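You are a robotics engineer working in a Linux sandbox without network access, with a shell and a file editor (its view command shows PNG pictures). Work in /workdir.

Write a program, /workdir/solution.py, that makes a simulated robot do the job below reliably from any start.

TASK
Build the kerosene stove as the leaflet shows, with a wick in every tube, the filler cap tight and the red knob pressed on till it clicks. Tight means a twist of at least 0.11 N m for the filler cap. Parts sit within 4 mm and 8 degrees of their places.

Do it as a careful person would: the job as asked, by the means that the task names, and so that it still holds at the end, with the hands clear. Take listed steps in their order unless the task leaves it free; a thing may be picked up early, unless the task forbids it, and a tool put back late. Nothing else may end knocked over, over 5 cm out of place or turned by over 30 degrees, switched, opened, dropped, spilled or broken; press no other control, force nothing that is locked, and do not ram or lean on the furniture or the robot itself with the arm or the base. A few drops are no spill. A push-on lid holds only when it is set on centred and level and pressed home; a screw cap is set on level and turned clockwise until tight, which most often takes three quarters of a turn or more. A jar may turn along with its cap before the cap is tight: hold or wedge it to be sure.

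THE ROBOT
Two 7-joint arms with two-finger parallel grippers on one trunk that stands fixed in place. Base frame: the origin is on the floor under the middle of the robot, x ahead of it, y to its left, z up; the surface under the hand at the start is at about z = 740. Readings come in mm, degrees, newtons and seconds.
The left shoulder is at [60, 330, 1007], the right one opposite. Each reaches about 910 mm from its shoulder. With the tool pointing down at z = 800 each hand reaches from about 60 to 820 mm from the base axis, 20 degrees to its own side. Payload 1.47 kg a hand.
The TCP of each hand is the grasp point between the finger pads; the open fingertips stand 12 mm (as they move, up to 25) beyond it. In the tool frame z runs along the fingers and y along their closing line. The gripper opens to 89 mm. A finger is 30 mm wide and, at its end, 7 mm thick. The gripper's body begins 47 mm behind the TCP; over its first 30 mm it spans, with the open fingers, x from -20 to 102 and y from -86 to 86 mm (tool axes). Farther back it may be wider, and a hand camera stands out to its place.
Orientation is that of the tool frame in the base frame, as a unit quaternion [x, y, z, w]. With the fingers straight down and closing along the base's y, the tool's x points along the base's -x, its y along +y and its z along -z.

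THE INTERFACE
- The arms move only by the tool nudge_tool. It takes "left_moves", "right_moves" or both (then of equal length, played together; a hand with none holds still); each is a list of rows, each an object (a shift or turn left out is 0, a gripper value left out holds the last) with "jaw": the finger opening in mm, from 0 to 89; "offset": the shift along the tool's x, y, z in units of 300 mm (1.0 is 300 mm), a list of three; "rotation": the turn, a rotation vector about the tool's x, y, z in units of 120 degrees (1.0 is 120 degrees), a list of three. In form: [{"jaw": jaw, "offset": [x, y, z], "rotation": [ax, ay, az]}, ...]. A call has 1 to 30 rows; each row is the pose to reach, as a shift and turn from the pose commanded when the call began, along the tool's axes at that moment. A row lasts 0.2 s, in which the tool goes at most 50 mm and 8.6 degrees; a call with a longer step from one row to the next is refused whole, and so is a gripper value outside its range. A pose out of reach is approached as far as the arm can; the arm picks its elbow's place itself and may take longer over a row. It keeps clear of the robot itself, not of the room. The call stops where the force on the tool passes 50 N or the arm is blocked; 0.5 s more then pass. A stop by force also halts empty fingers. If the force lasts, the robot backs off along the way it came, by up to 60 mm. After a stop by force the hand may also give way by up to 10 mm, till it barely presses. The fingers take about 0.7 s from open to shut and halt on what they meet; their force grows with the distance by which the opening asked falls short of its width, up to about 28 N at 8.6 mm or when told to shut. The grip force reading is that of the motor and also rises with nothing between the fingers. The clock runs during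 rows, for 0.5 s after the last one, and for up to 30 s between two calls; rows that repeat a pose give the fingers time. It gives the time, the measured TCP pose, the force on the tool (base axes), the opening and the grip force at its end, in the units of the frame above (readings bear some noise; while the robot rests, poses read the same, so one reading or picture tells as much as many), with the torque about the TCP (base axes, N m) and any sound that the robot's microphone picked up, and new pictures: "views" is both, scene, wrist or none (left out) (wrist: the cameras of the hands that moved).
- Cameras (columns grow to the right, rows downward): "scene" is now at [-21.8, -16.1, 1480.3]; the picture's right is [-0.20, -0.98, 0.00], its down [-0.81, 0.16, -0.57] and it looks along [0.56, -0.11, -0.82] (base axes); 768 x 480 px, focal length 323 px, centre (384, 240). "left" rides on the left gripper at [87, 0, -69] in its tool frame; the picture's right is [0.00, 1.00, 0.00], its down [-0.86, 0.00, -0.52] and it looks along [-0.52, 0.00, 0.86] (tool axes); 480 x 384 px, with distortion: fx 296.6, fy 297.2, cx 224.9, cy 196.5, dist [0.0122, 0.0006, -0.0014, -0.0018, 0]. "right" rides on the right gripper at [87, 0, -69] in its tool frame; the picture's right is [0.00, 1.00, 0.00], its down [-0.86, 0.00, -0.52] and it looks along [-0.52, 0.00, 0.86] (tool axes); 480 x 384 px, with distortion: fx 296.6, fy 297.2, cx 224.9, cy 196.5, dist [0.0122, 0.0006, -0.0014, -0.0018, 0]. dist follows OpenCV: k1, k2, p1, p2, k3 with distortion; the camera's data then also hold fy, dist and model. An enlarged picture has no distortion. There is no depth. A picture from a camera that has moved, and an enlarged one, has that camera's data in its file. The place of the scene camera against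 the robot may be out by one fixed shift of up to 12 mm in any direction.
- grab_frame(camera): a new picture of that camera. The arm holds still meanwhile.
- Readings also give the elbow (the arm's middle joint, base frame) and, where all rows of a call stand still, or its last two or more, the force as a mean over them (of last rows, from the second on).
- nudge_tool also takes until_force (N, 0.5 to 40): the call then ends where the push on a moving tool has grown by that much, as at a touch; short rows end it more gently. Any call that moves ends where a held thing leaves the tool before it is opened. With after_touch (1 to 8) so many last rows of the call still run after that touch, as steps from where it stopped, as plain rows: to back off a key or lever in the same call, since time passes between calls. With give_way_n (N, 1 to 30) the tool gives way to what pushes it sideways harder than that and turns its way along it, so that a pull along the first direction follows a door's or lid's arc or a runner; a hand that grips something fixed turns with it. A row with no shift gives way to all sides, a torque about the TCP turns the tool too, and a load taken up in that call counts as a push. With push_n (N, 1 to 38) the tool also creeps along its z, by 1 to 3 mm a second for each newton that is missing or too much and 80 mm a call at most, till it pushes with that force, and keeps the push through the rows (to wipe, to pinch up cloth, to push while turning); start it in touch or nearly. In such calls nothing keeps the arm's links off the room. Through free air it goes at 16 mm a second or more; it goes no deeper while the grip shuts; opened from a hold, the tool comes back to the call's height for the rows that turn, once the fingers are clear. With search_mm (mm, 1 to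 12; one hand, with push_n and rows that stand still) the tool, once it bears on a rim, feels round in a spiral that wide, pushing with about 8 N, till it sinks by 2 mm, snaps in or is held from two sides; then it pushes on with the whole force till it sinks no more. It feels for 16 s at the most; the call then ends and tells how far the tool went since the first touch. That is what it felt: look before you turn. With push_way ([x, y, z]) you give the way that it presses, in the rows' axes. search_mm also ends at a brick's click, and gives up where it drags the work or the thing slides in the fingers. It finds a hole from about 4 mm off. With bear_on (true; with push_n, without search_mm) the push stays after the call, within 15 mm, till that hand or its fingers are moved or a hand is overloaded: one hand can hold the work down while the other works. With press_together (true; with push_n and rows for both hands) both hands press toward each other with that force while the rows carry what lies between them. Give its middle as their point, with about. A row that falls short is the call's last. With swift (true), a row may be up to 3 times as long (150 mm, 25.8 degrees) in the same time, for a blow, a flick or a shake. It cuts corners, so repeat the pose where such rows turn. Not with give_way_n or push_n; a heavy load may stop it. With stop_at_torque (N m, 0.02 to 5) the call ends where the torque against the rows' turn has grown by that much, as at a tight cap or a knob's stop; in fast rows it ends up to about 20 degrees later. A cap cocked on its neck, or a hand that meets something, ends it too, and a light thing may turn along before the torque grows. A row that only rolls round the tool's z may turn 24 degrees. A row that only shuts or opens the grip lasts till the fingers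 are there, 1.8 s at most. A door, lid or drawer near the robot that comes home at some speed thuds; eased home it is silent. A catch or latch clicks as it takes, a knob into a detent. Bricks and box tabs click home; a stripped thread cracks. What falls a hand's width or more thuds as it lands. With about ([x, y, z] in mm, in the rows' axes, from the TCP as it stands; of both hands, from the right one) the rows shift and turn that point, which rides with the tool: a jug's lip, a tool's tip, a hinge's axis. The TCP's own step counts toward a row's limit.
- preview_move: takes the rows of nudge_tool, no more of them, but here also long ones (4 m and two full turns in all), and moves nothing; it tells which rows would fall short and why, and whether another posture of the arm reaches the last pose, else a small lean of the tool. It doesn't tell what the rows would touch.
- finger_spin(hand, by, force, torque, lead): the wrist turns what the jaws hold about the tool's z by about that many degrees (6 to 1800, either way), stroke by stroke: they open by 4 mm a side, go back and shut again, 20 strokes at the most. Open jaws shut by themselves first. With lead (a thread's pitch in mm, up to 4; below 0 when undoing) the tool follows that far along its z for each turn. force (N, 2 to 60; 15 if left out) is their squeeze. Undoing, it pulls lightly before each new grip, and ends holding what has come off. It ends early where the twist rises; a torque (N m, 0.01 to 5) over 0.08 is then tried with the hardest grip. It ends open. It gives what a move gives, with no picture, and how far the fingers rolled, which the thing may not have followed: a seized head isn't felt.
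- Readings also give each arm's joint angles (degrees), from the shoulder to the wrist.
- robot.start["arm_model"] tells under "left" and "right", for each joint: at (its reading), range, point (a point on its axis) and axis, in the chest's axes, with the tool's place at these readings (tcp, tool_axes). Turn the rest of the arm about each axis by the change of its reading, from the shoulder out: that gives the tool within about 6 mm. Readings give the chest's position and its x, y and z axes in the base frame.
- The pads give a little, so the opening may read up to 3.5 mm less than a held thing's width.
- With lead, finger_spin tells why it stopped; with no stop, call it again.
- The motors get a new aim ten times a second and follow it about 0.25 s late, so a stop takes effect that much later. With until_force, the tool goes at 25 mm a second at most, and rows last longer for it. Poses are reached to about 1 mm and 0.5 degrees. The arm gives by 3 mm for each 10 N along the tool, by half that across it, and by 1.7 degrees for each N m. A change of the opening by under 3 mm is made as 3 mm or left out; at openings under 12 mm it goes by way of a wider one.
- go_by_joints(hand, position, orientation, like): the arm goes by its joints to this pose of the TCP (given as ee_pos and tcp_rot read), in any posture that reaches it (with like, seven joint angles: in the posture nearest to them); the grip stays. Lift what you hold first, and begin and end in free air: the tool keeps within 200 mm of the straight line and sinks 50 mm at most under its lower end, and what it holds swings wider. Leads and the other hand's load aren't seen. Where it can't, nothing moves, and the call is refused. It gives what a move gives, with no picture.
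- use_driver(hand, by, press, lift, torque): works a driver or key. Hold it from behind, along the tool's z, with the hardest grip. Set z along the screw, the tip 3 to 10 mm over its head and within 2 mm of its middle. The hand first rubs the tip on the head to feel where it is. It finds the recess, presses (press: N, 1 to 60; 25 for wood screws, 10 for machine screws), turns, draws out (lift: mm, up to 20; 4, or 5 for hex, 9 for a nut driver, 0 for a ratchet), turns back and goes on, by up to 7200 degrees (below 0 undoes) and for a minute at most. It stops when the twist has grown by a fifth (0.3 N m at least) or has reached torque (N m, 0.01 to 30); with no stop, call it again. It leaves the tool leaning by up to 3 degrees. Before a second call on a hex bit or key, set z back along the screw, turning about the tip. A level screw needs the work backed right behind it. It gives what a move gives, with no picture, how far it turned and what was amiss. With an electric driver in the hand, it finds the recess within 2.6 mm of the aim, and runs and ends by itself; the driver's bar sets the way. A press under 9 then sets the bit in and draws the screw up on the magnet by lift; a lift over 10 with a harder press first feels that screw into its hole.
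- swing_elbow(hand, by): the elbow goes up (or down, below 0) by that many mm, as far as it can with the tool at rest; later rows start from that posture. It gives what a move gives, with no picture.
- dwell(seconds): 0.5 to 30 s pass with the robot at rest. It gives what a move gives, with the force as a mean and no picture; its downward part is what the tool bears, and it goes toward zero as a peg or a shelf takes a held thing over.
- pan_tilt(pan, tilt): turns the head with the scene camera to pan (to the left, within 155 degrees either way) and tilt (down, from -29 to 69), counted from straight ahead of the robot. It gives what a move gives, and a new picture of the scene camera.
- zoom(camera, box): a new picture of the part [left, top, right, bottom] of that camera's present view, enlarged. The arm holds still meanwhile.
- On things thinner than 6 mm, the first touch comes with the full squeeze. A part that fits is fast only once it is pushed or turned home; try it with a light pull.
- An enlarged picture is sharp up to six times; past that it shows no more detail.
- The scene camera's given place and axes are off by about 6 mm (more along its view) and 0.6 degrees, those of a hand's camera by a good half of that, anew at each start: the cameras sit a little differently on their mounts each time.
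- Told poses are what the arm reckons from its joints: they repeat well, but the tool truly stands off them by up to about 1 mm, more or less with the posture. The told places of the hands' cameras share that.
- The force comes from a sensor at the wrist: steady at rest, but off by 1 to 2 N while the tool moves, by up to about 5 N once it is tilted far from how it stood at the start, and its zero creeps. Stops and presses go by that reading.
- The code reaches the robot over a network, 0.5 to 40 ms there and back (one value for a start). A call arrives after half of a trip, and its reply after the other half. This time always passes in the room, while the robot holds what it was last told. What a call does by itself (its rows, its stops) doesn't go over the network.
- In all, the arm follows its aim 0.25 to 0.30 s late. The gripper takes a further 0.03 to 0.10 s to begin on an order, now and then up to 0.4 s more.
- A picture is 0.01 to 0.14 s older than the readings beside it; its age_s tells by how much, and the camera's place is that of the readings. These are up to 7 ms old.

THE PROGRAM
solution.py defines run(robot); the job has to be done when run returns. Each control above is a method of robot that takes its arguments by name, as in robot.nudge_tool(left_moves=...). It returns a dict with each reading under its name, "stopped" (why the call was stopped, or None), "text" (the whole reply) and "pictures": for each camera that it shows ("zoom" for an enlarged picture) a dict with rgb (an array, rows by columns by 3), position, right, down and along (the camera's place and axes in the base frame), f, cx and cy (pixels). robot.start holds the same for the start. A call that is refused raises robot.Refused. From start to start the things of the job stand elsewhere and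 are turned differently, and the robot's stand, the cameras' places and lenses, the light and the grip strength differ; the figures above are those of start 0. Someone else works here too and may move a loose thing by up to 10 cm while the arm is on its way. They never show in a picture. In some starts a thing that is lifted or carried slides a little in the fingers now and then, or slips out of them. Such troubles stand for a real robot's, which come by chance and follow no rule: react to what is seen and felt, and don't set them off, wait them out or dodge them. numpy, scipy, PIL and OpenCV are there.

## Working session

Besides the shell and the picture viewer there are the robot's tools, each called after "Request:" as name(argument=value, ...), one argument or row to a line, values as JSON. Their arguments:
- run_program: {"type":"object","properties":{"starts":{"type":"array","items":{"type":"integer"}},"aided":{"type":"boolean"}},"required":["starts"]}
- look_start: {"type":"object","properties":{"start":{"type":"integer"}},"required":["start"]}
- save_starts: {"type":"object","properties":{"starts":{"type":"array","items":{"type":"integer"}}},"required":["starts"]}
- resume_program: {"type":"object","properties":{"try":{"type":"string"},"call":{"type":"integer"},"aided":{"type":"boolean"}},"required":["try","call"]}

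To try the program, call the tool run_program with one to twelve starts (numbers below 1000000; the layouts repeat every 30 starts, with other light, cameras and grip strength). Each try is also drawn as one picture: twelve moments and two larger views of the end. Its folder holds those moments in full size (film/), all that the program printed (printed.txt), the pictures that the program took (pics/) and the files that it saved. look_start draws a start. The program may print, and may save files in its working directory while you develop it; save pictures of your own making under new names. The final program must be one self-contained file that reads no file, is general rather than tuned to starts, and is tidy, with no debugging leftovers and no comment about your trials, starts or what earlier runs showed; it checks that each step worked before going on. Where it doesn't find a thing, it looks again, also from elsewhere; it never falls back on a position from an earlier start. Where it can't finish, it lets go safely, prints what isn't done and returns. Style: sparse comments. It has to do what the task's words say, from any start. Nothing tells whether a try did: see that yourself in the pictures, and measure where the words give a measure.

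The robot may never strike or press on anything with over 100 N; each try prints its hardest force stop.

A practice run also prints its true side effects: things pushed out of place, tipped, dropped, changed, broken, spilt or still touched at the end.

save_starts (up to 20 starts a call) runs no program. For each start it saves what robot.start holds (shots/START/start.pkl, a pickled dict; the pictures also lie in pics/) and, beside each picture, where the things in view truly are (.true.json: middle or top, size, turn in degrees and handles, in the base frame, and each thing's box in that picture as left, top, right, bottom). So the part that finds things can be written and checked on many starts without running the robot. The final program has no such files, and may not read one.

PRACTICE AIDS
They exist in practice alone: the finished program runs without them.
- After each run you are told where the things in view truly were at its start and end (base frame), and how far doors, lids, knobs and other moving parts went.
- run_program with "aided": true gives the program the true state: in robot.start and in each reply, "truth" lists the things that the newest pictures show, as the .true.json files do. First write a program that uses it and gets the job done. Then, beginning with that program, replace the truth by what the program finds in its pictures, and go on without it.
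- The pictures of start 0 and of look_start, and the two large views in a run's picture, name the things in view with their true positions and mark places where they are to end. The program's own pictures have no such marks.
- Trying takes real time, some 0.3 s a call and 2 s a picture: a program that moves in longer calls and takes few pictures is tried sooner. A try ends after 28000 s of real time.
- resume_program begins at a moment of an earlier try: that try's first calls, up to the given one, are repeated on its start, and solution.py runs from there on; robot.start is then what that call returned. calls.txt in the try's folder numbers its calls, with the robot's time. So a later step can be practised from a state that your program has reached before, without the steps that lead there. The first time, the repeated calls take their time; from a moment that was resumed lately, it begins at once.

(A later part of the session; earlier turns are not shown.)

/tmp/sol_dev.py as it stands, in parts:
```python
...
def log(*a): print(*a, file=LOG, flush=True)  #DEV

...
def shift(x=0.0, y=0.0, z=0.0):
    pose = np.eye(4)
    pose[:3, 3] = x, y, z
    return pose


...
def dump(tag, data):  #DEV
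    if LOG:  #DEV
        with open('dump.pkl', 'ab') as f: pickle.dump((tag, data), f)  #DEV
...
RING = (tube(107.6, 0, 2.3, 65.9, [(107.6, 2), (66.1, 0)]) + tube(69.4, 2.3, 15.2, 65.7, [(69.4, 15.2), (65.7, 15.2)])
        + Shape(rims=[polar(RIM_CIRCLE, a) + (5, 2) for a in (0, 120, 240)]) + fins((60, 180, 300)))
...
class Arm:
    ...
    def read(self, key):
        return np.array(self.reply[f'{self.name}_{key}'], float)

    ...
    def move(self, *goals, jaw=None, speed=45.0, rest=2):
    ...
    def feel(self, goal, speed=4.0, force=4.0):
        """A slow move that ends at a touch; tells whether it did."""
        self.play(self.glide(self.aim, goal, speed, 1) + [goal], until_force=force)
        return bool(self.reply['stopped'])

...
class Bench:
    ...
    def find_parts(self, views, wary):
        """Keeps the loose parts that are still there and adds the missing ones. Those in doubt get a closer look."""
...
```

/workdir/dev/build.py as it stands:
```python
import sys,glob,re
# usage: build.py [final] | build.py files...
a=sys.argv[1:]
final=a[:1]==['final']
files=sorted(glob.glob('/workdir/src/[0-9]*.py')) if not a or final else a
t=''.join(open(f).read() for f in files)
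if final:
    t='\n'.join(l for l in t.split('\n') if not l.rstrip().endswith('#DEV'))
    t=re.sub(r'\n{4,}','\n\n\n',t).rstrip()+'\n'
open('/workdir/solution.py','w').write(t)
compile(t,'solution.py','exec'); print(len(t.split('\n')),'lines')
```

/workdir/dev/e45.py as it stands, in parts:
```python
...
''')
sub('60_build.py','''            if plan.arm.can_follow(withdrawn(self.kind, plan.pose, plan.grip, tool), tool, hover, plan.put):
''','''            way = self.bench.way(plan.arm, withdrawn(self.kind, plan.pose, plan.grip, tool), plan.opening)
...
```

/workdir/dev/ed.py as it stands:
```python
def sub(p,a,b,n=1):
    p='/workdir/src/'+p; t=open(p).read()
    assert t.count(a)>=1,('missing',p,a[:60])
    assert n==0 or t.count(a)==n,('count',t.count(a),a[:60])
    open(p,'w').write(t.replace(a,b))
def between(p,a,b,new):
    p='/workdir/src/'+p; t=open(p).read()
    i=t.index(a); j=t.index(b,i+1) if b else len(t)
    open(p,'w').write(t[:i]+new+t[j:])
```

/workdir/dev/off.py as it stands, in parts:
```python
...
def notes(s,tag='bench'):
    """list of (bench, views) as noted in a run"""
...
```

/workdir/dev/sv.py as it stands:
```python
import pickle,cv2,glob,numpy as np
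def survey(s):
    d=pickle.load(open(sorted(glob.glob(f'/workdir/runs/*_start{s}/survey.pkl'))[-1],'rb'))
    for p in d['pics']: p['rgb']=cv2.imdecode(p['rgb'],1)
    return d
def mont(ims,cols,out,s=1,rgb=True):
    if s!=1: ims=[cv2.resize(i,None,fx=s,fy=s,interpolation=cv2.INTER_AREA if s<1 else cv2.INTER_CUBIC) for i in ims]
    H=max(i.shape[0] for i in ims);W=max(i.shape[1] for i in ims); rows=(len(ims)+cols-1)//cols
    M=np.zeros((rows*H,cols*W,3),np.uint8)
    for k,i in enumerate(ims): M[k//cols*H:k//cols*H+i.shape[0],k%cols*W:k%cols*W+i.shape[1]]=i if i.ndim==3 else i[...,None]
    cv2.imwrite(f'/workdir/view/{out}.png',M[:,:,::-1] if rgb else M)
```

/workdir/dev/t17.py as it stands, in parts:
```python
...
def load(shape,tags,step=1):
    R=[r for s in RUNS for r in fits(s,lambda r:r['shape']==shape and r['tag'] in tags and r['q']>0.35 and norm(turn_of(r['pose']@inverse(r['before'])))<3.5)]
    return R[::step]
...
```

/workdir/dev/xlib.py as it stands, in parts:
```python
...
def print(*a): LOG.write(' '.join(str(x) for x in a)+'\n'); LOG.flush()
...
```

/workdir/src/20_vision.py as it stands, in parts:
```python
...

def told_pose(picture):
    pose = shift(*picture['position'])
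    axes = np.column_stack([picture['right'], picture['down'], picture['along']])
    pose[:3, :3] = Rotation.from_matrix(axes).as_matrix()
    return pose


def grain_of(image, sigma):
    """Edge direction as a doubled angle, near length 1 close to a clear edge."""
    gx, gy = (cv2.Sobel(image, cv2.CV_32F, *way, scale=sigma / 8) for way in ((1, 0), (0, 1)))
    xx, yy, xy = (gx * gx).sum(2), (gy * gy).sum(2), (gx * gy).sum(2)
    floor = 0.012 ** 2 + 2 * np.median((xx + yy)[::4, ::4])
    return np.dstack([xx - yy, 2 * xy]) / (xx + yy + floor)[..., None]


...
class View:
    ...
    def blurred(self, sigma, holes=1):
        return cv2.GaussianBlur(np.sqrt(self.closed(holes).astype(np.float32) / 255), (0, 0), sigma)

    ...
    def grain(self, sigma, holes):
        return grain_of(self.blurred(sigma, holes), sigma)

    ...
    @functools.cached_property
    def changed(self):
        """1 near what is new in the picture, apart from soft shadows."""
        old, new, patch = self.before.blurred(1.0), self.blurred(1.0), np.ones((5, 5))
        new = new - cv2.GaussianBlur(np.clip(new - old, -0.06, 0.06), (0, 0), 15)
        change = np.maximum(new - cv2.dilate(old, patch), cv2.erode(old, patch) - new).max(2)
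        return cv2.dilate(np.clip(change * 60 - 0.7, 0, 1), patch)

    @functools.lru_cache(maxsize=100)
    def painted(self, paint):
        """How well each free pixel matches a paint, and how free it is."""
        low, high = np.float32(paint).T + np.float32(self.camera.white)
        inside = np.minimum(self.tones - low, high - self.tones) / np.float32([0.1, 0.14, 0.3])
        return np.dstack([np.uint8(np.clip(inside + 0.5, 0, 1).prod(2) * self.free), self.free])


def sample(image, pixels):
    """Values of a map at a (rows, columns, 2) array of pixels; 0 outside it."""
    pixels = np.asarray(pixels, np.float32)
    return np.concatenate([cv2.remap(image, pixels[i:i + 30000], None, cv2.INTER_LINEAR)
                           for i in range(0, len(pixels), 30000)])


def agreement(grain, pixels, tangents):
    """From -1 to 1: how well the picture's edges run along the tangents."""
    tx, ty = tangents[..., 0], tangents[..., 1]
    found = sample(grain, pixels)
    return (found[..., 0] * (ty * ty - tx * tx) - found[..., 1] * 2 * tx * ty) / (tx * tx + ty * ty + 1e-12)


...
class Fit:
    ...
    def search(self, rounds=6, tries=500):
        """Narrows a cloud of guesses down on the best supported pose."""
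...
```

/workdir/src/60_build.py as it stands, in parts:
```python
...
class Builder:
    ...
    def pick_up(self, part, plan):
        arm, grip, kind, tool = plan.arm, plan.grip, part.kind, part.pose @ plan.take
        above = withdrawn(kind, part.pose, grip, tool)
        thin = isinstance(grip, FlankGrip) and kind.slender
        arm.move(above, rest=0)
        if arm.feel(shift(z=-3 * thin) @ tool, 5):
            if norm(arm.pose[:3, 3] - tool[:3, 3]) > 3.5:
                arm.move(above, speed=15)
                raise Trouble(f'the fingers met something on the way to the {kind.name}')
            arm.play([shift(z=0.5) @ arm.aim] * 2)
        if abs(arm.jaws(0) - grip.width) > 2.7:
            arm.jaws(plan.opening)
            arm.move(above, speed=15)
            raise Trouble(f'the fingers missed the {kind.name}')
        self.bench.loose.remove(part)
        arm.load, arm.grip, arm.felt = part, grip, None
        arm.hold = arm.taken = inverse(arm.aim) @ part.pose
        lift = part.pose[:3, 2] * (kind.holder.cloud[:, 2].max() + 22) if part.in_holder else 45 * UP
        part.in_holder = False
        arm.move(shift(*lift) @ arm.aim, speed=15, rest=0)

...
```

```bash
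cd /workdir && cat src/50_bench.py
```

```text
# ---------------------------------------------------------------- the workplace

MIDDLE = np.array([520.0, 0.0, TABLE])


class Obstacles:
    def __init__(self, things, boards):
        self.points = np.vstack([np.zeros((0, 3))] + [thing.cloud for thing in things])
        self.boards = boards

    def gap(self, arm, pose, width, floor=TABLE):
        """Room around the hand and the forearm, up to 25. The ground is known well and counts as farther."""
        middle, half = hand_boxes(round(width))
        lowest = (carry(pose, middle)[:, 2] - half @ np.abs(pose[2, :3])).min()
        ground = min(lowest - floor, hand_distance(pose, width, self.boards) if lowest < BOARD + 8 else 8.5)
        if ground < 0:
            return 3 * (ground - 1)
        points = self.points[np.abs(self.points[:, :2] - pose[:2, 3]).max(1) < 550]
        gap = min(3 * (ground - 1), hand_distance(pose, width, points))
        wrist = arm.wrist(pose)
        forearm = arm.shoulder + np.outer([1, 0.87, 0.74], wrist)
        points = points[points[:, 2] > forearm[:, 2].min() - LINK_RADIUS - 25]
        return min(gap, norm(points[:, None] - forearm).min(initial=100) - LINK_RADIUS)

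    def rooms(self, kind, pose):
        """How far a part stands, seen from above, from the things and from the boards that rise beside it."""
        axis, floor = carry(pose, np.outer(np.linspace(0, kind.height, 7), UP)), kind.shape.lowest(pose)
        return [norm(points[points[:, 2] > floor + 4, None, :2] - axis[:, :2]).min(0, initial=200) - kind.radius
                for points in (self.points, self.boards)]

    def carrying_gap(self, arm, pose, width):
        gap = self.gap(arm, pose, width)
        if arm.load:
            kind, held = arm.load.kind, pose @ arm.hold
            local = carry(inverse(held), self.points)
            near = (norm(local[:, :2]) < kind.radius + 25) & (np.abs(local[:, 2] - kind.height / 2) < kind.height / 2 + 25)
            gap = min(gap, kind.shape.distance(local[near]).min(initial=25), kind.shape.lowest(held) - BOARD)
        return gap


class Bench:
    """The table as the cameras have shown it, and the ways over it."""

    def __init__(self, robot):
        self.robot = robot
        self.arms = [Arm(robot, 'left'), Arm(robot, 'right')]
        self.cameras = {name: Camera(name, robot.start['pictures'][name], arm)
                        for name, arm in zip(('left', 'right', 'scene'), self.arms + [None])}
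        self.tank = None
        self.fixtures, self.loose, self.fitted, self.first_views = [], [], [], []
        self.boards, self.ground, self.bounds = np.zeros((0, 3)), np.zeros((0, 4)), np.zeros((1, 3))
        self.detours = itertools.cycle([(0, 300, 0), (130, 250, 40), (-60, 400, -35)])

    def parts(self):
        for part in self.fitted:
            part.pose = self.tank.pose @ part.seat
        return [self.tank] * (self.tank is not None) + self.fitted + self.loose

    def things(self, *without):
        """All that stands on the table."""
        return [thing for thing in self.parts() + self.fixtures if thing not in without]

    def obstacles(self, *without):
        return Obstacles(self.things(*without), self.boards)

    def around(self, point, *without):
        """What may hide something at that point."""
        for arm in self.arms:
            if arm.load:
                arm.load.pose = arm.pose @ arm.hold
        things = self.things() + [arm.load for arm in self.arms if arm.load]
        return [thing for thing in things if thing not in without and norm(thing.pose[:2, 3] - point[:2]) < 260]

    def missing(self, kind):
        known = self.loose + self.fitted + [arm.load for arm in self.arms if arm.load]
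        return kind.count - sum(part.kind is kind for part in known)

    def outside(self, points):
        """How far points lie beyond the stretch of table on which the work was laid out."""
        return (points[..., :2] @ self.bounds[:, :2].T + self.bounds[:, 2]).max(-1)

    def clearings(self, part):
        """Some free and flat spots amid the work, to set a part down on; the handiest first."""
        size = part.kind.span if lean(part.pose) > 45 else part.kind.radius
        spots = self.ground[(self.ground[:, 3] > min(size + 15, 60)) & (self.outside(self.ground) < 20)]
        room = cKDTree(self.obstacles(part).points[:, :2]).query(spots[:, :2])[0]
        worth = np.minimum(room, 120) + np.minimum(spots[:, 3], 60) - 0.25 * norm(spots[:, :2] - (430, 0))
        chosen = []
        for i in np.argsort(-worth):
            if room[i] > size + 20 and all(norm(spots[i, :3] - spot) > 100 for spot in chosen):
                chosen.append(spots[i, :3])
        return chosen[:4]

    # -- ways

    def way(self, arm, goal, jaw=None):
        """Up, across and down, as low as leaves room; None if there is no such way or the arm cannot follow it."""
        obstacles, start, width = self.obstacles(), arm.aim, max(arm.width, jaw or 0)
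        ends = [(pose[:3, 3], obstacles.carrying_gap(arm, pose, width)) for pose in (start, goal)]
        ends = [(end, min(gap - 1, 0.7 * gap)) for end, gap in ends]

        def clear(a, b):
            steps = int(norm(a[:3, 3] - b[:3, 3]) / 20 + norm(turn_of(inverse(a) @ b)) / 10) + 2
            return all(obstacles.carrying_gap(arm, pose, width)
                       > min([18] + [gap + 0.1 * norm(pose[:2, 3] - end[:2]) for end, gap in ends])
                       for pose in arm.between(a, b, np.linspace(0, 1, steps)))

        def exits(pose, height, sideways):
            """The free ways from a pose up to that height."""
            def raised(low, back=0):
                return arm.within_reach(shift(*polar(-back, arm.bearing(low[:3, 3])), height - low[2, 3]) @ low)

            ways = [[pose, raised(pose)]] + [[pose, raised(pose), raised(pose, 80)]] * sideways
            asides = [shift(*polar(110, angle)) @ pose for angle in range(0, 360, 45) if sideways]
            ways += [[pose, aside, raised(aside)] for aside in asides if arm.slack(aside) > 5]
            return [way for way in ways if all(clear(a, b) for a, b in zip(way, way[1:]))]

        for sideways, height in itertools.product((False, True), np.arange(max(start[2, 3], goal[2, 3]), 1250, 20)):
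            for up, down in itertools.product(exits(start, height, sideways), exits(goal, height, sideways)):
                if clear(up[-1], down[-1]):
                    log(f'  way {arm.name} at {height:.0f} {len(up)} {len(down)} to', goal[:3, 3])  #DEV
                    way = up + down[::-1]
                    way = [b for a, b in zip(way, way[1:]) if not np.allclose(a, b, atol=0.001)] or [goal]
                    return way if arm.can_follow(*way) else None
        return None

    def travel(self, arm, goal, jaw=None):
        way = self.way(arm, goal, jaw)
        if not way and arm.twisted:
            self.unwind(arm)
            way = self.way(arm, goal, jaw)
        if not way:
            raise Trouble(f'there is no free way for the {arm.name} hand')
        arm.move(*way, jaw=jaw, speed=25 if arm.load else 45)
        arm.raise_elbow()

    def unwind(self, arm):
        """Takes an arm home by its joints, from as high as it can rise."""
        for height in range(1170, 960, -50):
            way = self.way(arm, arm.within_reach(shift(z=max(0, height - arm.aim[2, 3])) @ arm.aim))
            if way:
                arm.move(*way, speed=25)
                return arm.untwist()
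        raise Trouble(f'the {arm.name} arm is stuck')

    def park(self, arm):
        if not np.allclose(arm.aim, arm.home, rtol=0.01, atol=0.05):
            try:
                self.travel(arm, arm.home)
            except Trouble:
                return self.unwind(arm)
        if np.abs(arm.read('joint angles') - arm.HOME_JOINTS).max() > 30:
            arm.untwist()

    def ready(self, arm):
        """Gives this arm the room and a good posture."""
        self.park(self.arms[arm.side > 0])
        if arm.twisted:
            self.park(arm)

    def hover_to_see(self, arm, point, distance, winding):
        """Brings the hand's camera over a point, with the wrist rolled about so far; tells whether it could."""
        options = []
        for wind, tilt, aside, more in itertools.product(range(25, 340, 10), range(-10, 50, 10), (10, 18, 26, 34), (0, 60)):
            axes = tool_down(arm.bearing(point) + wind * arm.side, tilt)
            eye = point - (distance + more) * (axes @ turn(y=-aside))[:3, 2]
            pose = shift(*eye - carry(axes, self.cameras[arm.name].mount[:3, 3])) @ axes
            if pose[2, 3] > 1040 and arm.slack(pose) > 10:
                options.append((abs(wind - winding) + 0.7 * abs(tilt) + 0.5 * abs(aside - 26) + 0.2 * more, pose))
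        obstacles = self.obstacles()
        for _, pose in sorted(options, key=lambda option: option[0]):
            if obstacles.carrying_gap(arm, pose, arm.width) > 20:
                self.ready(arm)
                with contextlib.suppress(Trouble):
                    self.travel(arm, pose)
                    return True
                break
        return False

    # -- looking

    def look(self, name, point=None, radius=0):
        """A list with one new view of the point, or of all that the camera sees; empty if it is out of sight."""
        camera = self.cameras[name]
        box = [0, 0, *camera.size.tolist()] if point is None else camera.box(point, radius)
        if box is None:
            return []
        picture = self.robot.zoom(camera=name, box=box)['pictures']['zoom']
        view = View(picture, camera, [(arm.pose, arm.width) for arm in self.arms],
                    np.vstack([arm.links() for arm in self.arms]))
        note_view(view, picture)  #DEV
        return [view]

    def look_over_table(self):
        for arm in self.arms:
            self.park(arm)
        views = [view for x in (380, 660) for y in (-340, 0, 340) for view in self.look('scene', [x, y, 780], 190)]
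        for view, before in zip(views, self.first_views):
            view.before = before
        return views

    def look_round(self, point, radius):
        """Close views of a point from all sides."""
        arm, views = self.arms[int(point[1] < 0)], []
        for winding in (70, 180, 290):
            if self.hover_to_see(arm, point, 410, winding):
                views += self.look(arm.name, point, radius)
        self.park(arm)
        return views + self.look('scene', point, radius)

    def fly_over(self, middle):
        """The hands' views of the table and closer ones of its middle, each time from other places."""
        ahead, aside, roll = next(self.detours)
        middle, views, close = middle + 70 * UP, [], []
        for arm in self.arms:
            views += self.look(arm.name)
            board = middle + [ahead, aside * arm.side, -50]
            for point, distance, winding in ((board, 450, 230), (middle, 370, 290), (middle, 370, 180),
                                             (middle, 370, 70), (board, 450, 80)):
                if self.hover_to_see(arm, point, distance, winding + roll):
                    views += self.look(arm.name)
                    close += self.look(arm.name, point, 125) if point is middle else []
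            self.park(arm)
        return views, close

    def stove(self):
        """The tank with those fitted parts that show clear edges, and those parts."""
        shape = TANK
        parts = [part for part in self.fitted if part.kind.name in ('red knob', 'filler cap', 'heat shield')]
        for part in parts:
            shape += part.shape.moved(*part.seat[:3, 3])
        if any(part.kind.name == 'outer sleeve' for part in self.fitted):
            shape += tube(57, 71, 160)
        return shape, parts

    def find_tank(self, views):
        shape, parts = self.stove()
        if self.tank:
            pose = self.tank.pose
            fit = Fit(shape, pose, pose, [3, 3, 0, 0, 0, 1.5], nearest_views(views, self.tank.middle, 2),
                      [part for part in self.fitted if part not in parts])
            if fit.search().refine().quality() > 0.45:
                self.tank.pose = fit.pose
                return
        guesses = standing_guesses(replace(STOVE, shape=shape), Area(views, (200, -550), (950, 550), 3), [])
        found = detect(1, guesses, views, [])
        if not found:
            raise Trouble('the tank is not to be seen')
        self.tank = Part(STOVE, shift(*found[0].pose[:2, 3], TABLE) @ turn(z=heading(found[0].pose)))

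    def calibrate(self, close, scene):
        """Takes the cameras' mounting errors from the tank, which all of them see."""
        pose = self.tank.pose
        singles = [Fit(TANK, pose, pose, [9, 9, 0, 0, 0, 1], [view]).search(8) for view in close]
        singles = [single for single in singles if single.quality() > 0.4]
        if len({single.views[0].camera for single in singles}) < 2 or len(singles) < 4:
            raise Trouble('the hands do not see the tank')
        pose = pose @ motion(np.mean([single.change for single in singles], 0))
        fit = Fit(TANK, pose, pose @ shift(z=80), [6, 6, 0, 0, 0, 1], [single.views[0] for single in singles])
        for view, single in zip(fit.views, singles):
            found, meant = (carry(p, 80 * UP) for p in (single.pose, pose))
            fit.slips[view] = (view.project(found) - view.project(meant)) / view.scale(meant)
        fit.refine((4, 4, 3, 2, 1.5), True)
        axes, camera = fit.pose @ shift(z=80), self.cameras['scene']
        seen = Fit(TANK, fit.pose, axes, [15, 15, 0, 0, 0, 1], scene).search(8)
        camera.error = inverse(camera.mount) @ fit.pose @ inverse(seen.pose) @ camera.mount @ camera.error
        seen = Fit(TANK, fit.pose, axes, [0] * 6, scene).refine((4, 3, 2, 1.5, 1.5), True)
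        log('calibrated', fit.pose[:3, 3], heading(fit.pose), fit.quality(), seen.quality(), [c.error[:3, 3] for c in self.cameras.values()])  #DEV
        if min(fit.quality(), seen.quality()) < 0.45:
            raise Trouble('the cameras do not agree on the tank')
        self.tank.pose = fit.pose

    def get_bearings(self):
        """The first look at the table."""
        self.tank, self.fixtures, self.loose = None, [], []
        for camera in self.cameras.values():
            camera.error = np.eye(4)
        scene, whole = self.look_over_table(), self.look('scene')
        balance(self.cameras['scene'], whole, MIDDLE)
        try:
            self.find_tank(scene)
        except Trouble:
            views = self.fly_over(MIDDLE)[0]
            for arm in self.arms:
                balance(self.cameras[arm.name], views, MIDDLE)
            self.find_tank(scene + views)
        self.fixtures = find_leaflet(whole + scene, self.tank.pose[:3, 3])
        views, close = self.fly_over(self.tank.pose[:3, 3])
        self.calibrate(close, scene)
        for camera in self.cameras.values():
            balance(camera, scene + views, self.tank.pose[:3, 3])
        self.map_ground(scene + views)
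        self.find_parts(scene + views, wary=False)
        if any(self.missing(kind) for kind in KINDS.values()):
            self.survey(KINDS.values())
        self.first_views = scene
        self.bounds = ConvexHull(np.vstack([self.tank.cloud] + [part.middle for part in self.loose])[:, :2]).equations

    def survey(self, needed, spot=None):
        """Looks for the parts anew, first near a spot, then all over while a needed one is missing."""
        for round_ in range(3):
            views = self.look_over_table()
            self.find_tank(views)
            if spot is not None and not round_:
                views += self.look_round(spot, 150)
            else:
                wide, close = self.fly_over(self.tank.pose[:3, 3])
                self.map_ground(views + wide)
                views += wide + close
            self.find_parts(views, wary=True)
            if not any(self.missing(kind) for kind in needed):
                return

    def table(self, views):
        x, y = self.tank.pose[:2, 3]
        return Area(views, (x - 330, y - 680), (x + 420, y + 680))

    def map_ground(self, views):
        """Notes where the boards lie, and for the bare places how far the next thing or edge is."""
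        area, ground = self.table(views), []
        for paint, z in ((BARE, TABLE), (WOOD, BOARD)):
            mask = cv2.morphologyEx(np.uint8(area.paint(paint, z) > 0.45), cv2.MORPH_OPEN, np.ones((3, 3)))
            margin = area.step * cv2.distanceTransform(np.pad(mask, 1), cv2.DIST_L2, 3)[1:-1, 1:-1]
            ground.append(np.dstack([area.xy, 0 * margin + z, margin])[::5, ::5].reshape(-1, 4))
        spots = area.xy[::2, ::2][cv2.dilate(mask, None, iterations=2)[::2, ::2] > 0]
        self.boards, self.ground = np.c_[spots, np.full(len(spots), BOARD)], np.vstack(ground)

    def still_there(self, part, views):
        others = self.around(part.middle, part)
        fit = Fit(part.shape, part.pose, part.axes, [2, 2, 1.5, 1, 1, 0], nearest_views(views, part.middle, 3, others), others)
        return fit.search(4).refine().quality() > 0.28 or fit.seen < 25

    def guesses(self, kind, table, strays):
        if not strays:
            return list(itertools.islice(standing_guesses(kind, table, self.parts()), 60))
        stove = Area(table.views, self.tank.pose[:2, 3] - 130, self.tank.pose[:2, 3] + 130)
        guesses = (stray_guesses(kind, table, TABLE + 9 * np.arange(4), self.things())
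                   + stray_guesses(kind, stove, TABLE + 9 * np.arange(4, 20), self.things()))
        return sorted(guesses, key=lambda guess: -guess[0])

    def find_parts(self, views, wary):
        """Keeps the loose parts that are still there and adds the missing ones. Those in doubt get a closer look."""
        self.loose = [part for part in self.loose if self.still_there(part, views)]
        note_bench(self, views)  #DEV
        table = self.table(views)
        for strays, kind in itertools.product((False, True), KINDS.values()):
            guesses = self.guesses(kind, table, strays) if self.missing(kind) else []
            for _ in range(3):
                others = [thing for thing in self.things() if thing.shape is not kind.holder]
                found = detect(self.missing(kind), guesses, views, others)
                for part in found:
                    guesses = [guess for guess in guesses if not guess[1].clashes([part])]
                    if part.in_holder:
                        self.note_holder(part)
                    if part.in_holder or not (wary or strays or kind.tumbles) or self.confirm(part):
                        self.loose.append(part)
                        if not part.in_holder: log('  ', part.kind.name, part.middle, 'lean %.1f' % lean(part.pose), 'axis', part.pose[:3, 2])  #DEV
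                if not found or not self.missing(kind):
                    break

    def note_holder(self, part):
        self.fixtures = [thing for thing in self.fixtures if norm(thing.pose[:2, 3] - part.pose[:2, 3]) > 15]
        self.fixtures.append(Thing(part.kind.holder, part.pose))

    def confirm(self, part):
        views = self.look_round(part.middle, 25 + part.kind.span)
        dump('close', dict(kind=part.kind.name, pose=part.pose, stray=part.stray, views=[(v.number, v.pose, v.play) for v in views], others=[(name_of(o.shape), o.pose) for o in self.things()]))  #DEV
        quality = recognise(part, views, self.things())
        if quality > 0.45:
            part.pose, part.examined = close_fit(part, views, self.around(part.middle, part)).pose, True
        log(f'   examined {part.kind.name} q {quality:.2f}', part.middle)  #DEV
        return quality > 0.45

    def refit(self, part, arm):
        """Measures a loose part from close by."""
        views = self.look(arm.name, part.middle, 25 + part.kind.span) + self.look('scene', part.middle, 45 + part.kind.span)
        fit = close_fit(part, views, self.around(part.middle, part))
        note_fit('refit', fit, part.pose)  #DEV
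        if fit.quality() < 0.35:
            raise Trouble(f'the {part.kind.name} is not where it was')
        part.pose = fit.pose

    def sight(self, arm, point, radius):
        """Follows the tank, and gives new views of the point that agree with it."""
        views, (shape, parts), followed = [], self.stove(), False
        for view in self.look(arm.name, point, radius) + self.look('scene', point, radius + 20):
            others = self.around(point, self.tank, *parts)
            fit = Fit(shape, self.tank.pose, shift(*point), [2, 2, 1.5, 0, 0, 0.6], [view], others)
            sure = fit.search(4).refine().quality() > 0.4 and fit.seen > 60
            note_fit('tank', fit, self.tank.pose)  #DEV
            if sure and view.camera.arm:
                self.tank.pose = shift(z=TABLE - fit.pose[2, 3]) @ fit.pose
            if sure:
                view.told, view.play = self.tank.pose @ inverse(fit.pose) @ view.told, 0.0005
            if sure or view.camera.arm:
                views.append(view)
            followed |= sure
        if not followed:
            raise Trouble('the tank is not where it was')
        return views
```

```bash
cd /workdir && for r in 030_start162 030_start157 026_start170 023_start128; do echo "#### $r"; awk '/==== pot ring/{f=1} f' runs/$r/log.txt | grep -B7 'slipped out' | grep -v preview | cut -c1-170; done
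```

```text
#### 030_start162
    play28 t 1292.8 l [673.5, 416.5, 818.5] y166 l0 F [-0.3, -0.6, 0.4] Tz 0.01 w 20.8 q [16, 42, -32, 87, 25, 57, -37] b54 e [-0.2 -0.5 -0.8] 
  fit152 refit q 0.77 [('l', 305, 0.75), ('s', 407, 0.79)] at [657.22 351.36 748.7 ] d [-0.48 -0.32  1.41] rot [-0.1  0.1  0.1] lean 0.0 sd [0.22 0.37 0.16 0.06 0.06]
    play3 t 1295.3 l [673.3, 416.6, 819.7] y166 l0 F [-0.6, -0.5, 0.3] Tz 0.01 w 20.8 q [16, 42, -32, 87, 25, 57, -36] b54 e [ 0.  -0.3 -0.8] 
    play11 t 1298.3 l [673.0, 416.6, 776.7] y166 l0 F [-0.5, -0.8, 0.2] Tz 0.01 w 20.8 q [16, 47, -32, 88, 29, 53, -38] b49 e [-0.3 -0.3 -0.3] 
    play3 t 1299.8 l [673.2, 416.2, 776.6] y166 l0 F [-0.4, 0.0, 0.3] Tz 0.03 w 4.3 q [16, 47, -32, 88, 29, 53, -38] b49 e [-0.1 -0.7 -0.4] 
    play5 t 1301.5 l [673.2, 416.7, 821.3] y166 l0 F [-0.5, -0.6, 0.1] Tz 0.0 w 0.0 q [17, 42, -33, 87, 26, 57, -37] b54 e [-0.1 -0.2 -0.7] ['stopped in row 5 (left hand)
TROUBLE the pot ring slipped out of the fingers
#### 030_start157
    play11 t 1251.1 l [564.3, 484.8, 777.6] y-85 l0 F [0.4, 0.6, 0.1] Tz -0.02 w 20.9 q [-15, 26, -1, 115, 1, 37, 77] b38 e [-0.2 -0.5  0.3] 
    play3 t 1252.8 l [564.4, 484.7, 777.5] y-85 l0 F [0.1, 0.4, -0.1] Tz 0.01 w 5.3 q [-15, 26, -1, 114, 0, 38, 77] b39 e [-0.1 -0.6  0.2] 
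    play5 t 1254.6 l [564.9, 484.9, 822.3] y-85 l0 F [0.7, 0.7, -2.6] Tz -0.02 w 5.3 q [-14, 21, -2, 114, 0, 44, 77] b44 e [ 0.4 -0.4 -0. ] 
spin cost 0.2 rise 0.0 spin 0
  way left at 1003 2 2 to [ 539.86   -1.27 1003.26]
    play30 t 1259.7 l [554.3, 283.6, 1002.9] y-110 l0 F [0.2, 1.0, -0.1] Tz -0.03 w 0.0 q [-1, 3, 7, 106, 0, 69, 76] b70 e [ 13.2 260.5  -0.4] ['heard: thud', 'stopped in
TROUBLE the pot ring slipped out of the fingers
--
   settle [-1.17  1.83 -1.19] [-0.32  0.01  0.03]
    play3 t 1318.3 l [592.3, 335.7, 821.3] y-101 l0 F [0.7, 0.8, 0.3] Tz -0.02 w 20.9 q [-4, 22, 4, 112, -2, 44, 79] b45 e [0.6 1.  0.3] 
  fit161 refit q 0.78 [('l', 255, 0.75), ('s', 427, 0.8)] at [525.64 348.43 748.98] d [ 0.01  0.53 -0.18] rot [-0.   0.   0.1] lean 0.1 sd [0.31 0.22 0.17 0.06 0.06]
    play3 t 1321.3 l [592.2, 335.6, 821.2] y-101 l0 F [0.7, 0.5, 0.0] Tz -0.02 w 20.9 q [-4, 22, 4, 112, -2, 44, 79] b45 e [0.4 0.2 0.4] 
    play11 t 1324.3 l [591.9, 336.1, 777.2] y-101 l0 F [0.4, 0.7, 0.2] Tz -0.02 w 20.9 q [-4, 27, 3, 113, -2, 39, 80] b39 e [ 0.1  0.6 -0.1] 
    play3 t 1326.0 l [591.9, 335.8, 777.3] y-101 l0 F [0.6, 0.6, 0.3] Tz 0.02 w 4.3 q [-4, 27, 3, 113, -2, 38, 80] b39 e [ 0.1  0.3 -0. ] 
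    play5 t 1327.8 l [592.1, 336.0, 823.0] y-101 l0 F [0.5, 0.9, -0.2] Tz -0.02 w 0.0 q [-4, 22, 3, 112, -2, 45, 79] b45 e [0.3 0.5 0.7] ['stopped in row 5 (left hand): t
TROUBLE the pot ring slipped out of the fingers
#### 026_start170
    play11 t 1045.5 l [510.1, 409.4, 777.8] y-92 l0 F [-0.4, -0.1, 0.2] Tz 0.01 w 20.8 q [-14, 16, 4, 131, -2, 31, 79] b32 e [-0.2 -0.2  0.4] 
    play3 t 1047.0 l [510.0, 409.5, 777.8] y-92 l0 F [-0.6, 0.4, 0.2] Tz -0.06 w 5.2 q [-14, 16, 4, 131, -2, 32, 79] b32 e [-0.3 -0.1  0.4] 
    play5 t 1048.5 l [509.9, 409.2, 822.8] y-92 l0 F [-0.4, -0.2, -2.1] Tz -0.02 w 5.2 q [-14, 10, 4, 130, -1, 38, 78] b39 e [-0.4 -0.4  0.4] 
spin cost 1.3 rise 0.0 spin 0
  way left at 996 2 2 to [480.53  63.95 976.26]
    play30 t 1050.3 l [509.4, 409.3, 928.5] y-92 l0 F [-0.5, -0.1, 0.2] Tz 0.0 w 0.0 q [-13, 0, 3, 123, 0, 56, 78] b56 e [ 28.9 345.4 -47.8] ['stopped in row 6 (left hand
TROUBLE the pot ring slipped out of the fingers
--
==== pot ring go 2 t 1131 cpu 195
    play9 t 1134.8 l [479.9, 64.8, 1031.0] y-90 l0 F [-0.2, 1.8, -1.9] Tz -0.34 w 5.6 q [13, 3, 20, 102, -1, 74, 123] b75 e [-0.5  0.5 -0.3] 
  way left at 1031 2 2 to [ 481.88 -157.84  822.26]
  way left at 1031 2 2 to [ 481.88 -157.84  822.26]
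    play22 t 1140.3 l [481.4, -64.6, 1031.4] y107 l0 F [-0.4, -0.1, 0.1] Tz -0.01 w 0.0 q [13, 24, 40, 79, -15, 81, -20] b79 e [ 0.1 -0.2  0.1] ['stopped in row 22 (left 
TROUBLE the pot ring slipped out of the fingers
--
    play11 t 1193.2 r [621.8, -1.6, 771.4] y170 l3 F [-0.6, 0.7, -0.4] Tz 0.03 w 20.8 q [21, 51, 13, 73, -12, 58, 47] b58 e [0.3 0.  0. ] 
    play3 t 1194.5 r [621.8, -1.5, 771.4] y170 l3 F [-0.5, 1.1, -0.6] Tz 0.05 w 4.8 q [21, 51, 13, 73, -12, 58, 47] b58 e [0.3 0.1 0. ] 
    play5 t 1196.0 r [622.1, -1.5, 816.5] y170 l2 F [-0.6, 0.8, -3.0] Tz 0.03 w 5.2 q [19, 48, 16, 72, -13, 63, 47] b63 e [0.6 0.1 0.1] 
spin cost 0.6 rise 0.0 spin 0
  way right at 996 2 2 to [380.64 112.3  976.26]
    play28 t 1199.0 r [620.3, -0.4, 996.0] y170 l3 F [-0.2, 0.3, -0.3] Tz 0.03 w 0.0 q [23, 44, 16, 48, -11, 90, 45] b90 e [ 239.7 -112.7   19.7] ['stopped in row 11 (rig
TROUBLE the pot ring slipped out of the fingers
--
   settle [-0.2   0.73 -1.32] [0.17 0.24 0.18]
    play3 t 1320.9 r [568.0, -6.9, 854.9] y-98 l15 F [-0.1, 0.9, -0.5] Tz 0.06 w 20.8 q [26, 39, 2, 77, 10, 72, -57] b69 e [-0.6  0.9 -0. ] 
  fit169 refit q 0.69 [('r', 276, 0.7), ('s', 255, 0.69)] at [615.04  -9.32 768.36] d [-0.73  1.06 -0.11] rot [ 0.1 -0.  -0.3] lean 15.0 sd [0.29 0.41 0.35 0.09 0.09]
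    play3 t 1322.6 r [568.4, -5.8, 854.8] y-98 l15 F [-0.1, 0.9, -0.3] Tz 0.06 w 20.8 q [27, 39, 2, 77, 10, 72, -56] b69 e [0.6 0.9 0. ] 
    play11 t 1325.3 r [557.6, -2.6, 813.7] y-98 l15 F [0.2, 0.2, 1.9] Tz 0.06 w 20.8 q [27, 41, 2, 82, 10, 65, -57] b63 e [0.4 0.2 0.9] 
    play3 t 1326.6 r [557.3, -2.4, 813.5] y-98 l15 F [-0.7, -0.1, 2.1] Tz 0.01 w 4.8 q [27, 41, 2, 82, 10, 66, -57] b63 e [0.1 0.4 0.7] 
    play5 t 1328.2 r [557.0, -2.3, 857.6] y-98 l15 F [-0.2, 0.4, -0.4] Tz 0.04 w 0.0 q [27, 37, 2, 80, 10, 71, -56] b68 e [-0.2  0.5 -0.2] ['stopped in row 5 (right hand)
TROUBLE the pot ring slipped out of the fingers
#### 023_start128
    play3 t 1027.3 l [624.3, 299.7, 821.3] y-101 l0 F [0.2, -0.4, 0.0] Tz 0.01 w 20.9 q [0, 27, 3, 104, -1, 47, 82] b48 e [ 0.7 -0.2  0.5] 
    play11 t 1030.0 l [624.6, 300.3, 777.2] y-101 l0 F [0.3, -0.4, 0.5] Tz 0.0 w 20.9 q [0, 32, 2, 105, -2, 41, 82] b42 e [ 0.8  0.4 -0.1] 
    play3 t 1031.6 l [624.6, 300.3, 777.2] y-102 l0 F [0.2, -0.3, 0.4] Tz -0.05 w 5.0 q [0, 32, 2, 105, -2, 41, 82] b42 e [ 0.8  0.4 -0.1] 
    play5 t 1033.1 l [624.5, 300.6, 822.2] y-101 l0 F [0.2, -0.4, -2.7] Tz 0.0 w 5.0 q [0, 27, 2, 104, -1, 47, 82] b47 e [ 0.7  0.7 -0.1] 
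spin cost 0.3 rise 0.0 spin 0
  travel left at 996 2 2 to [553.69   0.67 976.26]
    play29 t 1036.4 l [608.7, 236.2, 997.0] y-111 l0 F [-0.1, 0.0, 0.7] Tz 0.0 w 0.0 q [5, 15, 5, 92, -1, 72, 80] b72 e [ 55.  235.5  20.7] ['heard: thud', 'stopped in ro
TROUBLE the pot ring slipped out of the fingers
```

```bash
cd /workdir && cat dev/off.py | head -60; cat > dev/t50.py <<'E'
import sys,re,glob,pickle,numpy as np
rows=[]
for d in sorted(glob.glob('runs/0[123]*')):
    try: L=open(d+'/log.txt').read().split('\n')
    except Exception: continue
    fits={}
    try:
        with open(d+'/dump.pkl','rb') as f:
            while True:
                t,x=pickle.load(f)
                if t=='fit' and x['shape']=='RING': fits[x['n']]=x
    except Exception as e: pass
    for i,l in enumerate(L):
        m=re.match(r'\s*fit(\d+) refit',l)
        if not m or int(m.group(1)) not in fits: continue
        pose=fits[int(m.group(1))]['pose']
        w=None; out=None; sag=None; k=0; fz=None
        for l2 in L[i+1:i+40]:
            p=re.search(r'play\d+ t \S+ (\w) \[([^\]]*)\] y(\S+) l(\S+) F \[([^\]]*)\].* w (\S+)',l2)
            if p:
                if w is None and float(p.group(6))<9:
                    w=float(p.group(6)); pos=np.array(eval(p.group(2))); hand=p.group(1); tilt=p.group(4)
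                elif w is not None:
                    k+=1
                    if fz is None: fz=eval(p.group(5))[2]
            if 'slipped out' in l2: out=k; break
            h=re.search(r'fit\d+ held q.* d \[([^\]]*)\] rot \[([^\]]*)\]',l2)
            if h: sag=float(h.group(1).split()[2]); break
            if 'TROUBLE' in l2: break
        if w is None: continue
        loc=np.linalg.inv(pose)@np.r_[pos,1]
        rows.append((np.degrees(np.arctan2(loc[1],loc[0]))%120,d[5:],hand,tilt,w,np.hypot(*loc[:2]),loc[2],fz,out,sag))
for r in sorted(rows,key=lambda r:r[0]): print('%5.1f %s %s l%s w %.1f r %.1f z %.1f fz %s'%r[:8],'OUT%d'%r[8] if r[8] else '',r[9] if r[9] is not None else '')
E
python3 dev/t50.py
```

```text
import sys,glob,time,json,os; sys.path.insert(0,'/workdir/dev')
from sv import *
OFFLINE=True
for f in sorted(glob.glob('/workdir/src/[0-9]*.py')): exec(compile(open(f).read(),f,'exec'))
class FakeArm:
    pose=np.eye(4)
def rundir(s): return sorted(glob.glob(f'/workdir/runs/{s}*' if '_' in str(s) else f'/workdir/runs/*_start{s}'))[-1]
def picture(f):
    p=json.load(open(f[:-4]+'.json')); p['rgb']=cv2.imread(f)[...,::-1].copy(); return p
def cameras(d):
    return {n:Camera(n,picture(f'{d}/pics/000_{n}.png'),FakeArm() if n!='scene' else None) for n in ('left','right','scene')}
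def draw(fit,v,z=2,pad=20,size=None):
    o=Outline(v,fit.shape,fit.pose,fit.axes,fit.others,3,fit.slips.get(v,np.zeros(2)))
    if not o.count: return np.zeros((10,10,3),np.uint8)
    lo=np.maximum(o.pixels.min(0)-pad,0).astype(int); hi=np.minimum(o.pixels.max(0)+pad,v.size).astype(int)
    if size: z=size/max(hi-lo)
    im=cv2.resize(((v.rgb[lo[1]:hi[1],lo[0]:hi[0]]/255)**.75*255).astype(np.uint8),None,fx=z,fy=z,interpolation=cv2.INTER_CUBIC)
    for q in o.pixels: cv2.circle(im,tuple(np.round((q-lo+.5)*z-.5).astype(int).tolist()),1 if z>2.5 else 0,(255,0,255),-1)
    return im
def dumps(d):
    out=[]
    with open(f'{d}/dump.pkl','rb') as f:
        while True:
            try: out.append(pickle.load(f))
            except EOFError: return out
def things_of(rows):
    shapes={'leaflet':LEAFLET_BULK}
    out=[Part(KINDS[n],p) if n in KINDS else Thing(shapes.get(n,WICK_HOLDER),p) for n,p,s in rows]
    for t,r in zip(out,rows): t.seat=r[2]; t.name=r[0]
    return out
def notes(s,tag='bench'):
    """list of (bench, views) as noted in a run"""
    d=rundir(s); D=dumps(d); files=sorted(glob.glob(f'{d}/pics/*_zoom.png'),key=lambda f:int(os.path.basename(f).split('_')[0])); meta={m[0]:m for t,m in D if t=='view'}
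    files=files[len(files)-len(meta):]
    for t,n in D:
        if t!=tag: continue
        cams=cameras(d)
        for k,c in cams.items(): c.error,c.white=n['cameras'][k]
        b=Bench.__new__(Bench); b.cameras=cams; b.arms=[]; b.boards=n['boards']; b.tank=Part(STOVE,n['tank'])
        b.loose,b.fitted,b.fixtures=(things_of(n[g]) for g in ('loose','fitted','fixtures'))
        vs=[]
        for i in n['views']:
            v=View(picture(files[i-1]),cams[meta[i][1]],*meta[i][2:4]); v.number=i; vs.append(v)
        yield b,vs
def crop(v,point,r,size=150):
    c=v.project(point); h=int(r*v.scale(point))
    return cv2.resize(cv2.getRectSubPix(((v.rgb/255)**.75*255).astype(np.uint8),(2*h,2*h),tuple(map(float,c))),(size,size),interpolation=cv2.INTER_AREA if 2*h>size else cv2.INTER_CUBIC)
def label(im,t):
    im=np.ascontiguousarray(im); cv2.putText(im,str(t),(2,11),0,.4,(255,255,0),1); return im
def _views(d,D):
    files=sorted(glob.glob(f'{d}/pics/*_zoom.png'),key=lambda f:int(os.path.basename(f).split('_')[0])); meta={m[0]:m for t,m in D if t=='view'}
    files=files[len(files)-len(meta):]
    cams=cameras(d)
    n=next(n for t,n in D if t=='bench')
    for k,c in cams.items(): c.white=n['cameras'][k][1]
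    def view(i,pose,play):
        v=View(picture(files[i-1]),cams[meta[i][1]],*meta[i][2:4]); v.number=i; v.told=pose; v.play=play; return v
    return view
def thing(n,p): return (Leaflet if n=='LEAFLET_BULK' else Thing)(globals()[n],p)
def fits(s,want=lambda r:True,tag='fit'):
  0.1 024_start138 l l0 w 4.8 r 67.0 z 27.2 fz -3.0  -3.38
  0.3 026_start172 l l0 w 5.1 r 68.1 z 29.5 fz -3.0  -3.38
  2.8 022_start120 l l12 w 5.3 r 63.9 z 31.4 fz -3.2  -2.78
  3.7 029_start159 l l22 w 4.3 r 68.0 z 33.0 fz -2.9  -0.06
  9.0 028_start146 l l0 w 4.8 r 67.5 z 28.9 fz -2.4  -5.05
  9.8 026_start173 l l0 w 4.8 r 68.0 z 28.3 fz -2.6  -4.53
  9.8 026_start170 r l3 w 4.8 r 67.7 z 28.3 fz -3.0 OUT2 
  9.9 024_start139 l l0 w 4.4 r 67.2 z 28.0 fz -2.7  -3.96
 10.0 023_start124 l l0 w 4.3 r 66.8 z 28.5 fz -2.3  -2.18
 10.1 029_start155 l l0 w 4.7 r 67.8 z 28.4 fz -2.7  -3.59
 10.6 024_start139 l l0 w 4.4 r 67.1 z 28.5 fz -2.7 OUT2 
 16.1 022_start122 l l46 w 2.9 r 65.1 z 33.5 fz -3.0  -4.72
 19.1 028_start149 l l0 w 4.9 r 67.6 z 28.5 fz -3.1  -4.84
 19.7 028_start144 l l0 w 4.3 r 67.3 z 28.9 fz -3.2  -3.96
 19.7 028_start148 l l0 w 4.8 r 67.0 z 28.5 fz -3.0  -3.21
 19.7 023_start125 l l0 w 4.8 r 68.1 z 28.4 fz -3.1  -2.91
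 20.2 029_start154 l l0 w 4.7 r 67.5 z 29.1 fz -2.7  -1.54
 20.4 028_start152 l l0 w 4.8 r 67.8 z 28.6 fz -2.3  -2.3
 20.6 022_start114 l l0 w 4.1 r 64.1 z 28.4 fz -2.4  -2.3
 30.1 029_start189 l l0 w 4.9 r 67.8 z 28.8 fz -1.8  -4.56
 30.4 022_start117 l l0 w 4.9 r 64.1 z 29.7 fz -3.7  -4.18
 35.1 026_start170 r l1 w 4.4 r 66.9 z 33.5 fz -3.6  -2.04
 39.3 030_start158 l l0 w 5.3 r 68.2 z 28.6 fz -2.6  -4.52
 39.4 024_start134 l l0 w 4.5 r 66.6 z 28.0 fz -2.4  -2.92
 39.6 023_start128 l l0 w 5.0 r 67.6 z 28.5 fz -2.1  -3.03
 39.7 030_start163 l l0 w 5.1 r 68.2 z 28.0 fz -3.3  -5.12
 39.7 023_start132 l l0 w 5.3 r 67.8 z 29.2 fz -3.1  -3.93
 40.2 030_start157 l l0 w 4.3 r 68.2 z 28.9 fz -2.7  -2.85
 40.4 023_start128 l l0 w 5.0 r 68.2 z 28.1 fz -2.7 OUT2 
 42.8 022_start121 l l12 w 5.1 r 63.8 z 31.4 fz -3.2  -3.36
 79.7 030_start164 l l0 w 4.8 r 67.8 z 28.5 fz -1.6  -3.18
 79.9 030_start162 l l0 w 4.3 r 66.8 z 27.9 fz 0.1 OUT1 
 80.1 030_start162 l l0 w 4.7 r 67.5 z 28.4 fz -2.7  -1.36
 89.5 030_start157 l l0 w 5.3 r 67.4 z 28.4 fz -2.6 OUT2 
 89.6 026_start170 r l15 w 4.8 r 67.7 z 28.9 fz -0.4 OUT1 
 89.7 023_start127 l l0 w 5.3 r 67.6 z 28.2 fz -3.1  -3.29
 90.8 028_start151 l l0 w 5.1 r 67.4 z 30.2 fz -2.1  -7.02
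 93.6 022_start131 l l12 w 5.3 r 64.2 z 31.8 fz -2.5  -9.79
 99.6 028_start147 l l0 w 4.4 r 67.9 z 29.3 fz -3.2  -5.21
 99.8 026_start171 l l0 w 4.8 r 67.8 z 28.4 fz -2.6  -3.43
100.3 030_start157 l l0 w 4.3 r 67.5 z 28.2 fz -0.2 OUT1 
100.4 030_start156 l l0 w 5.0 r 66.8 z 27.9 fz -2.7  -3.8
109.5 028_start145 l l0 w 4.5 r 67.6 z 28.3 fz -2.9  -3.77
109.8 023_start133 l l0 w 5.3 r 67.3 z 28.3 fz -2.8  -2.6
109.9 030_start168 l l0 w 4.9 r 67.6 z 27.7 fz -2.9  -1.09
109.9 028_start150 l l0 w 4.1 r 67.6 z 28.1 fz -2.5  -2.96
110.0 029_start153 l l0 w 4.3 r 68.3 z 28.1 fz -2.2  -2.14
110.2 030_start160 l l0 w 4.5 r 67.5 z 28.4 fz -2.3  -5.22
119.3 029_start174 l l0 w 4.8 r 67.5 z 28.3 fz -2.5  -4.31
119.8 030_start167 l l0 w 5.2 r 68.4 z 28.2 fz -4.3  -1.19
119.9 026_start170 l l0 w 5.2 r 67.2 z 28.7 fz -2.1 OUT2 
120.0 026_start170 l l0 w 5.2 r 67.4 z 28.4 fz -2.2  
```

```bash
cd /workdir && cp -r src src_bak_1000 && python3 - <<'E'
import sys; sys.path.insert(0,'dev')
from ed import *
sub('60_build.py',"""        thin = isinstance(grip, FlankGrip) and kind.slender
        arm.move(above, rest=0)
        if arm.feel(shift(z=-3 * thin) @ tool, 5):""","""        shallow = kind.shape is RING or isinstance(grip, FlankGrip) and kind.slender
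        arm.move(above, rest=0)
        if arm.feel(shift(z=-3 * shallow) @ tool, 5):""")
sub('20_vision.py',"return grain_of(self.blurred(sigma, holes), sigma)","return np.int16(GRAIN_UNIT * grain_of(self.blurred(sigma, holes), sigma))")
sub('20_vision.py',"    found = sample(grain, pixels)\n","    found = sample(grain, pixels) / np.float32(GRAIN_UNIT)\n")
sub('20_vision.py',"def told_pose(picture):","GRAIN_UNIT = 10000\n\n\ndef told_pose(picture):")
sub('20_vision.py',"@functools.lru_cache(maxsize=100)\n    def painted","@functools.lru_cache(maxsize=60)\n    def painted")
E
cat > dev/t51.py <<'E'
import resource
exec(open('/workdir/dev/off.py').read())
def log(*a): pass
for b,vs in notes(sys.argv[1]):
    t=time.process_time(); b.loose=[]; b.confirm=lambda p:True
    b.find_parts(vs,False)
    print(round(time.process_time()-t,1),resource.getrusage(resource.RUSAGE_SELF).ru_maxrss//1024,len(b.loose),np.sum([p.middle for p in b.loose],0))
    break
E
python3 dev/t51.py 030_start163; mv src src_new; cp -r src_bak_1000 src; python3 dev/t51.py 030_start163; rm -r src; mv src_new src
```

```text
19.9 289 20 [ 7985.31  1716.86 15622.79]
19.2 348 20 [ 7985.31  1716.87 15622.79]
```

```bash
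cd /workdir && python3 dev/build.py && python3 -c "import solution"
```

```text
2324 lines
```

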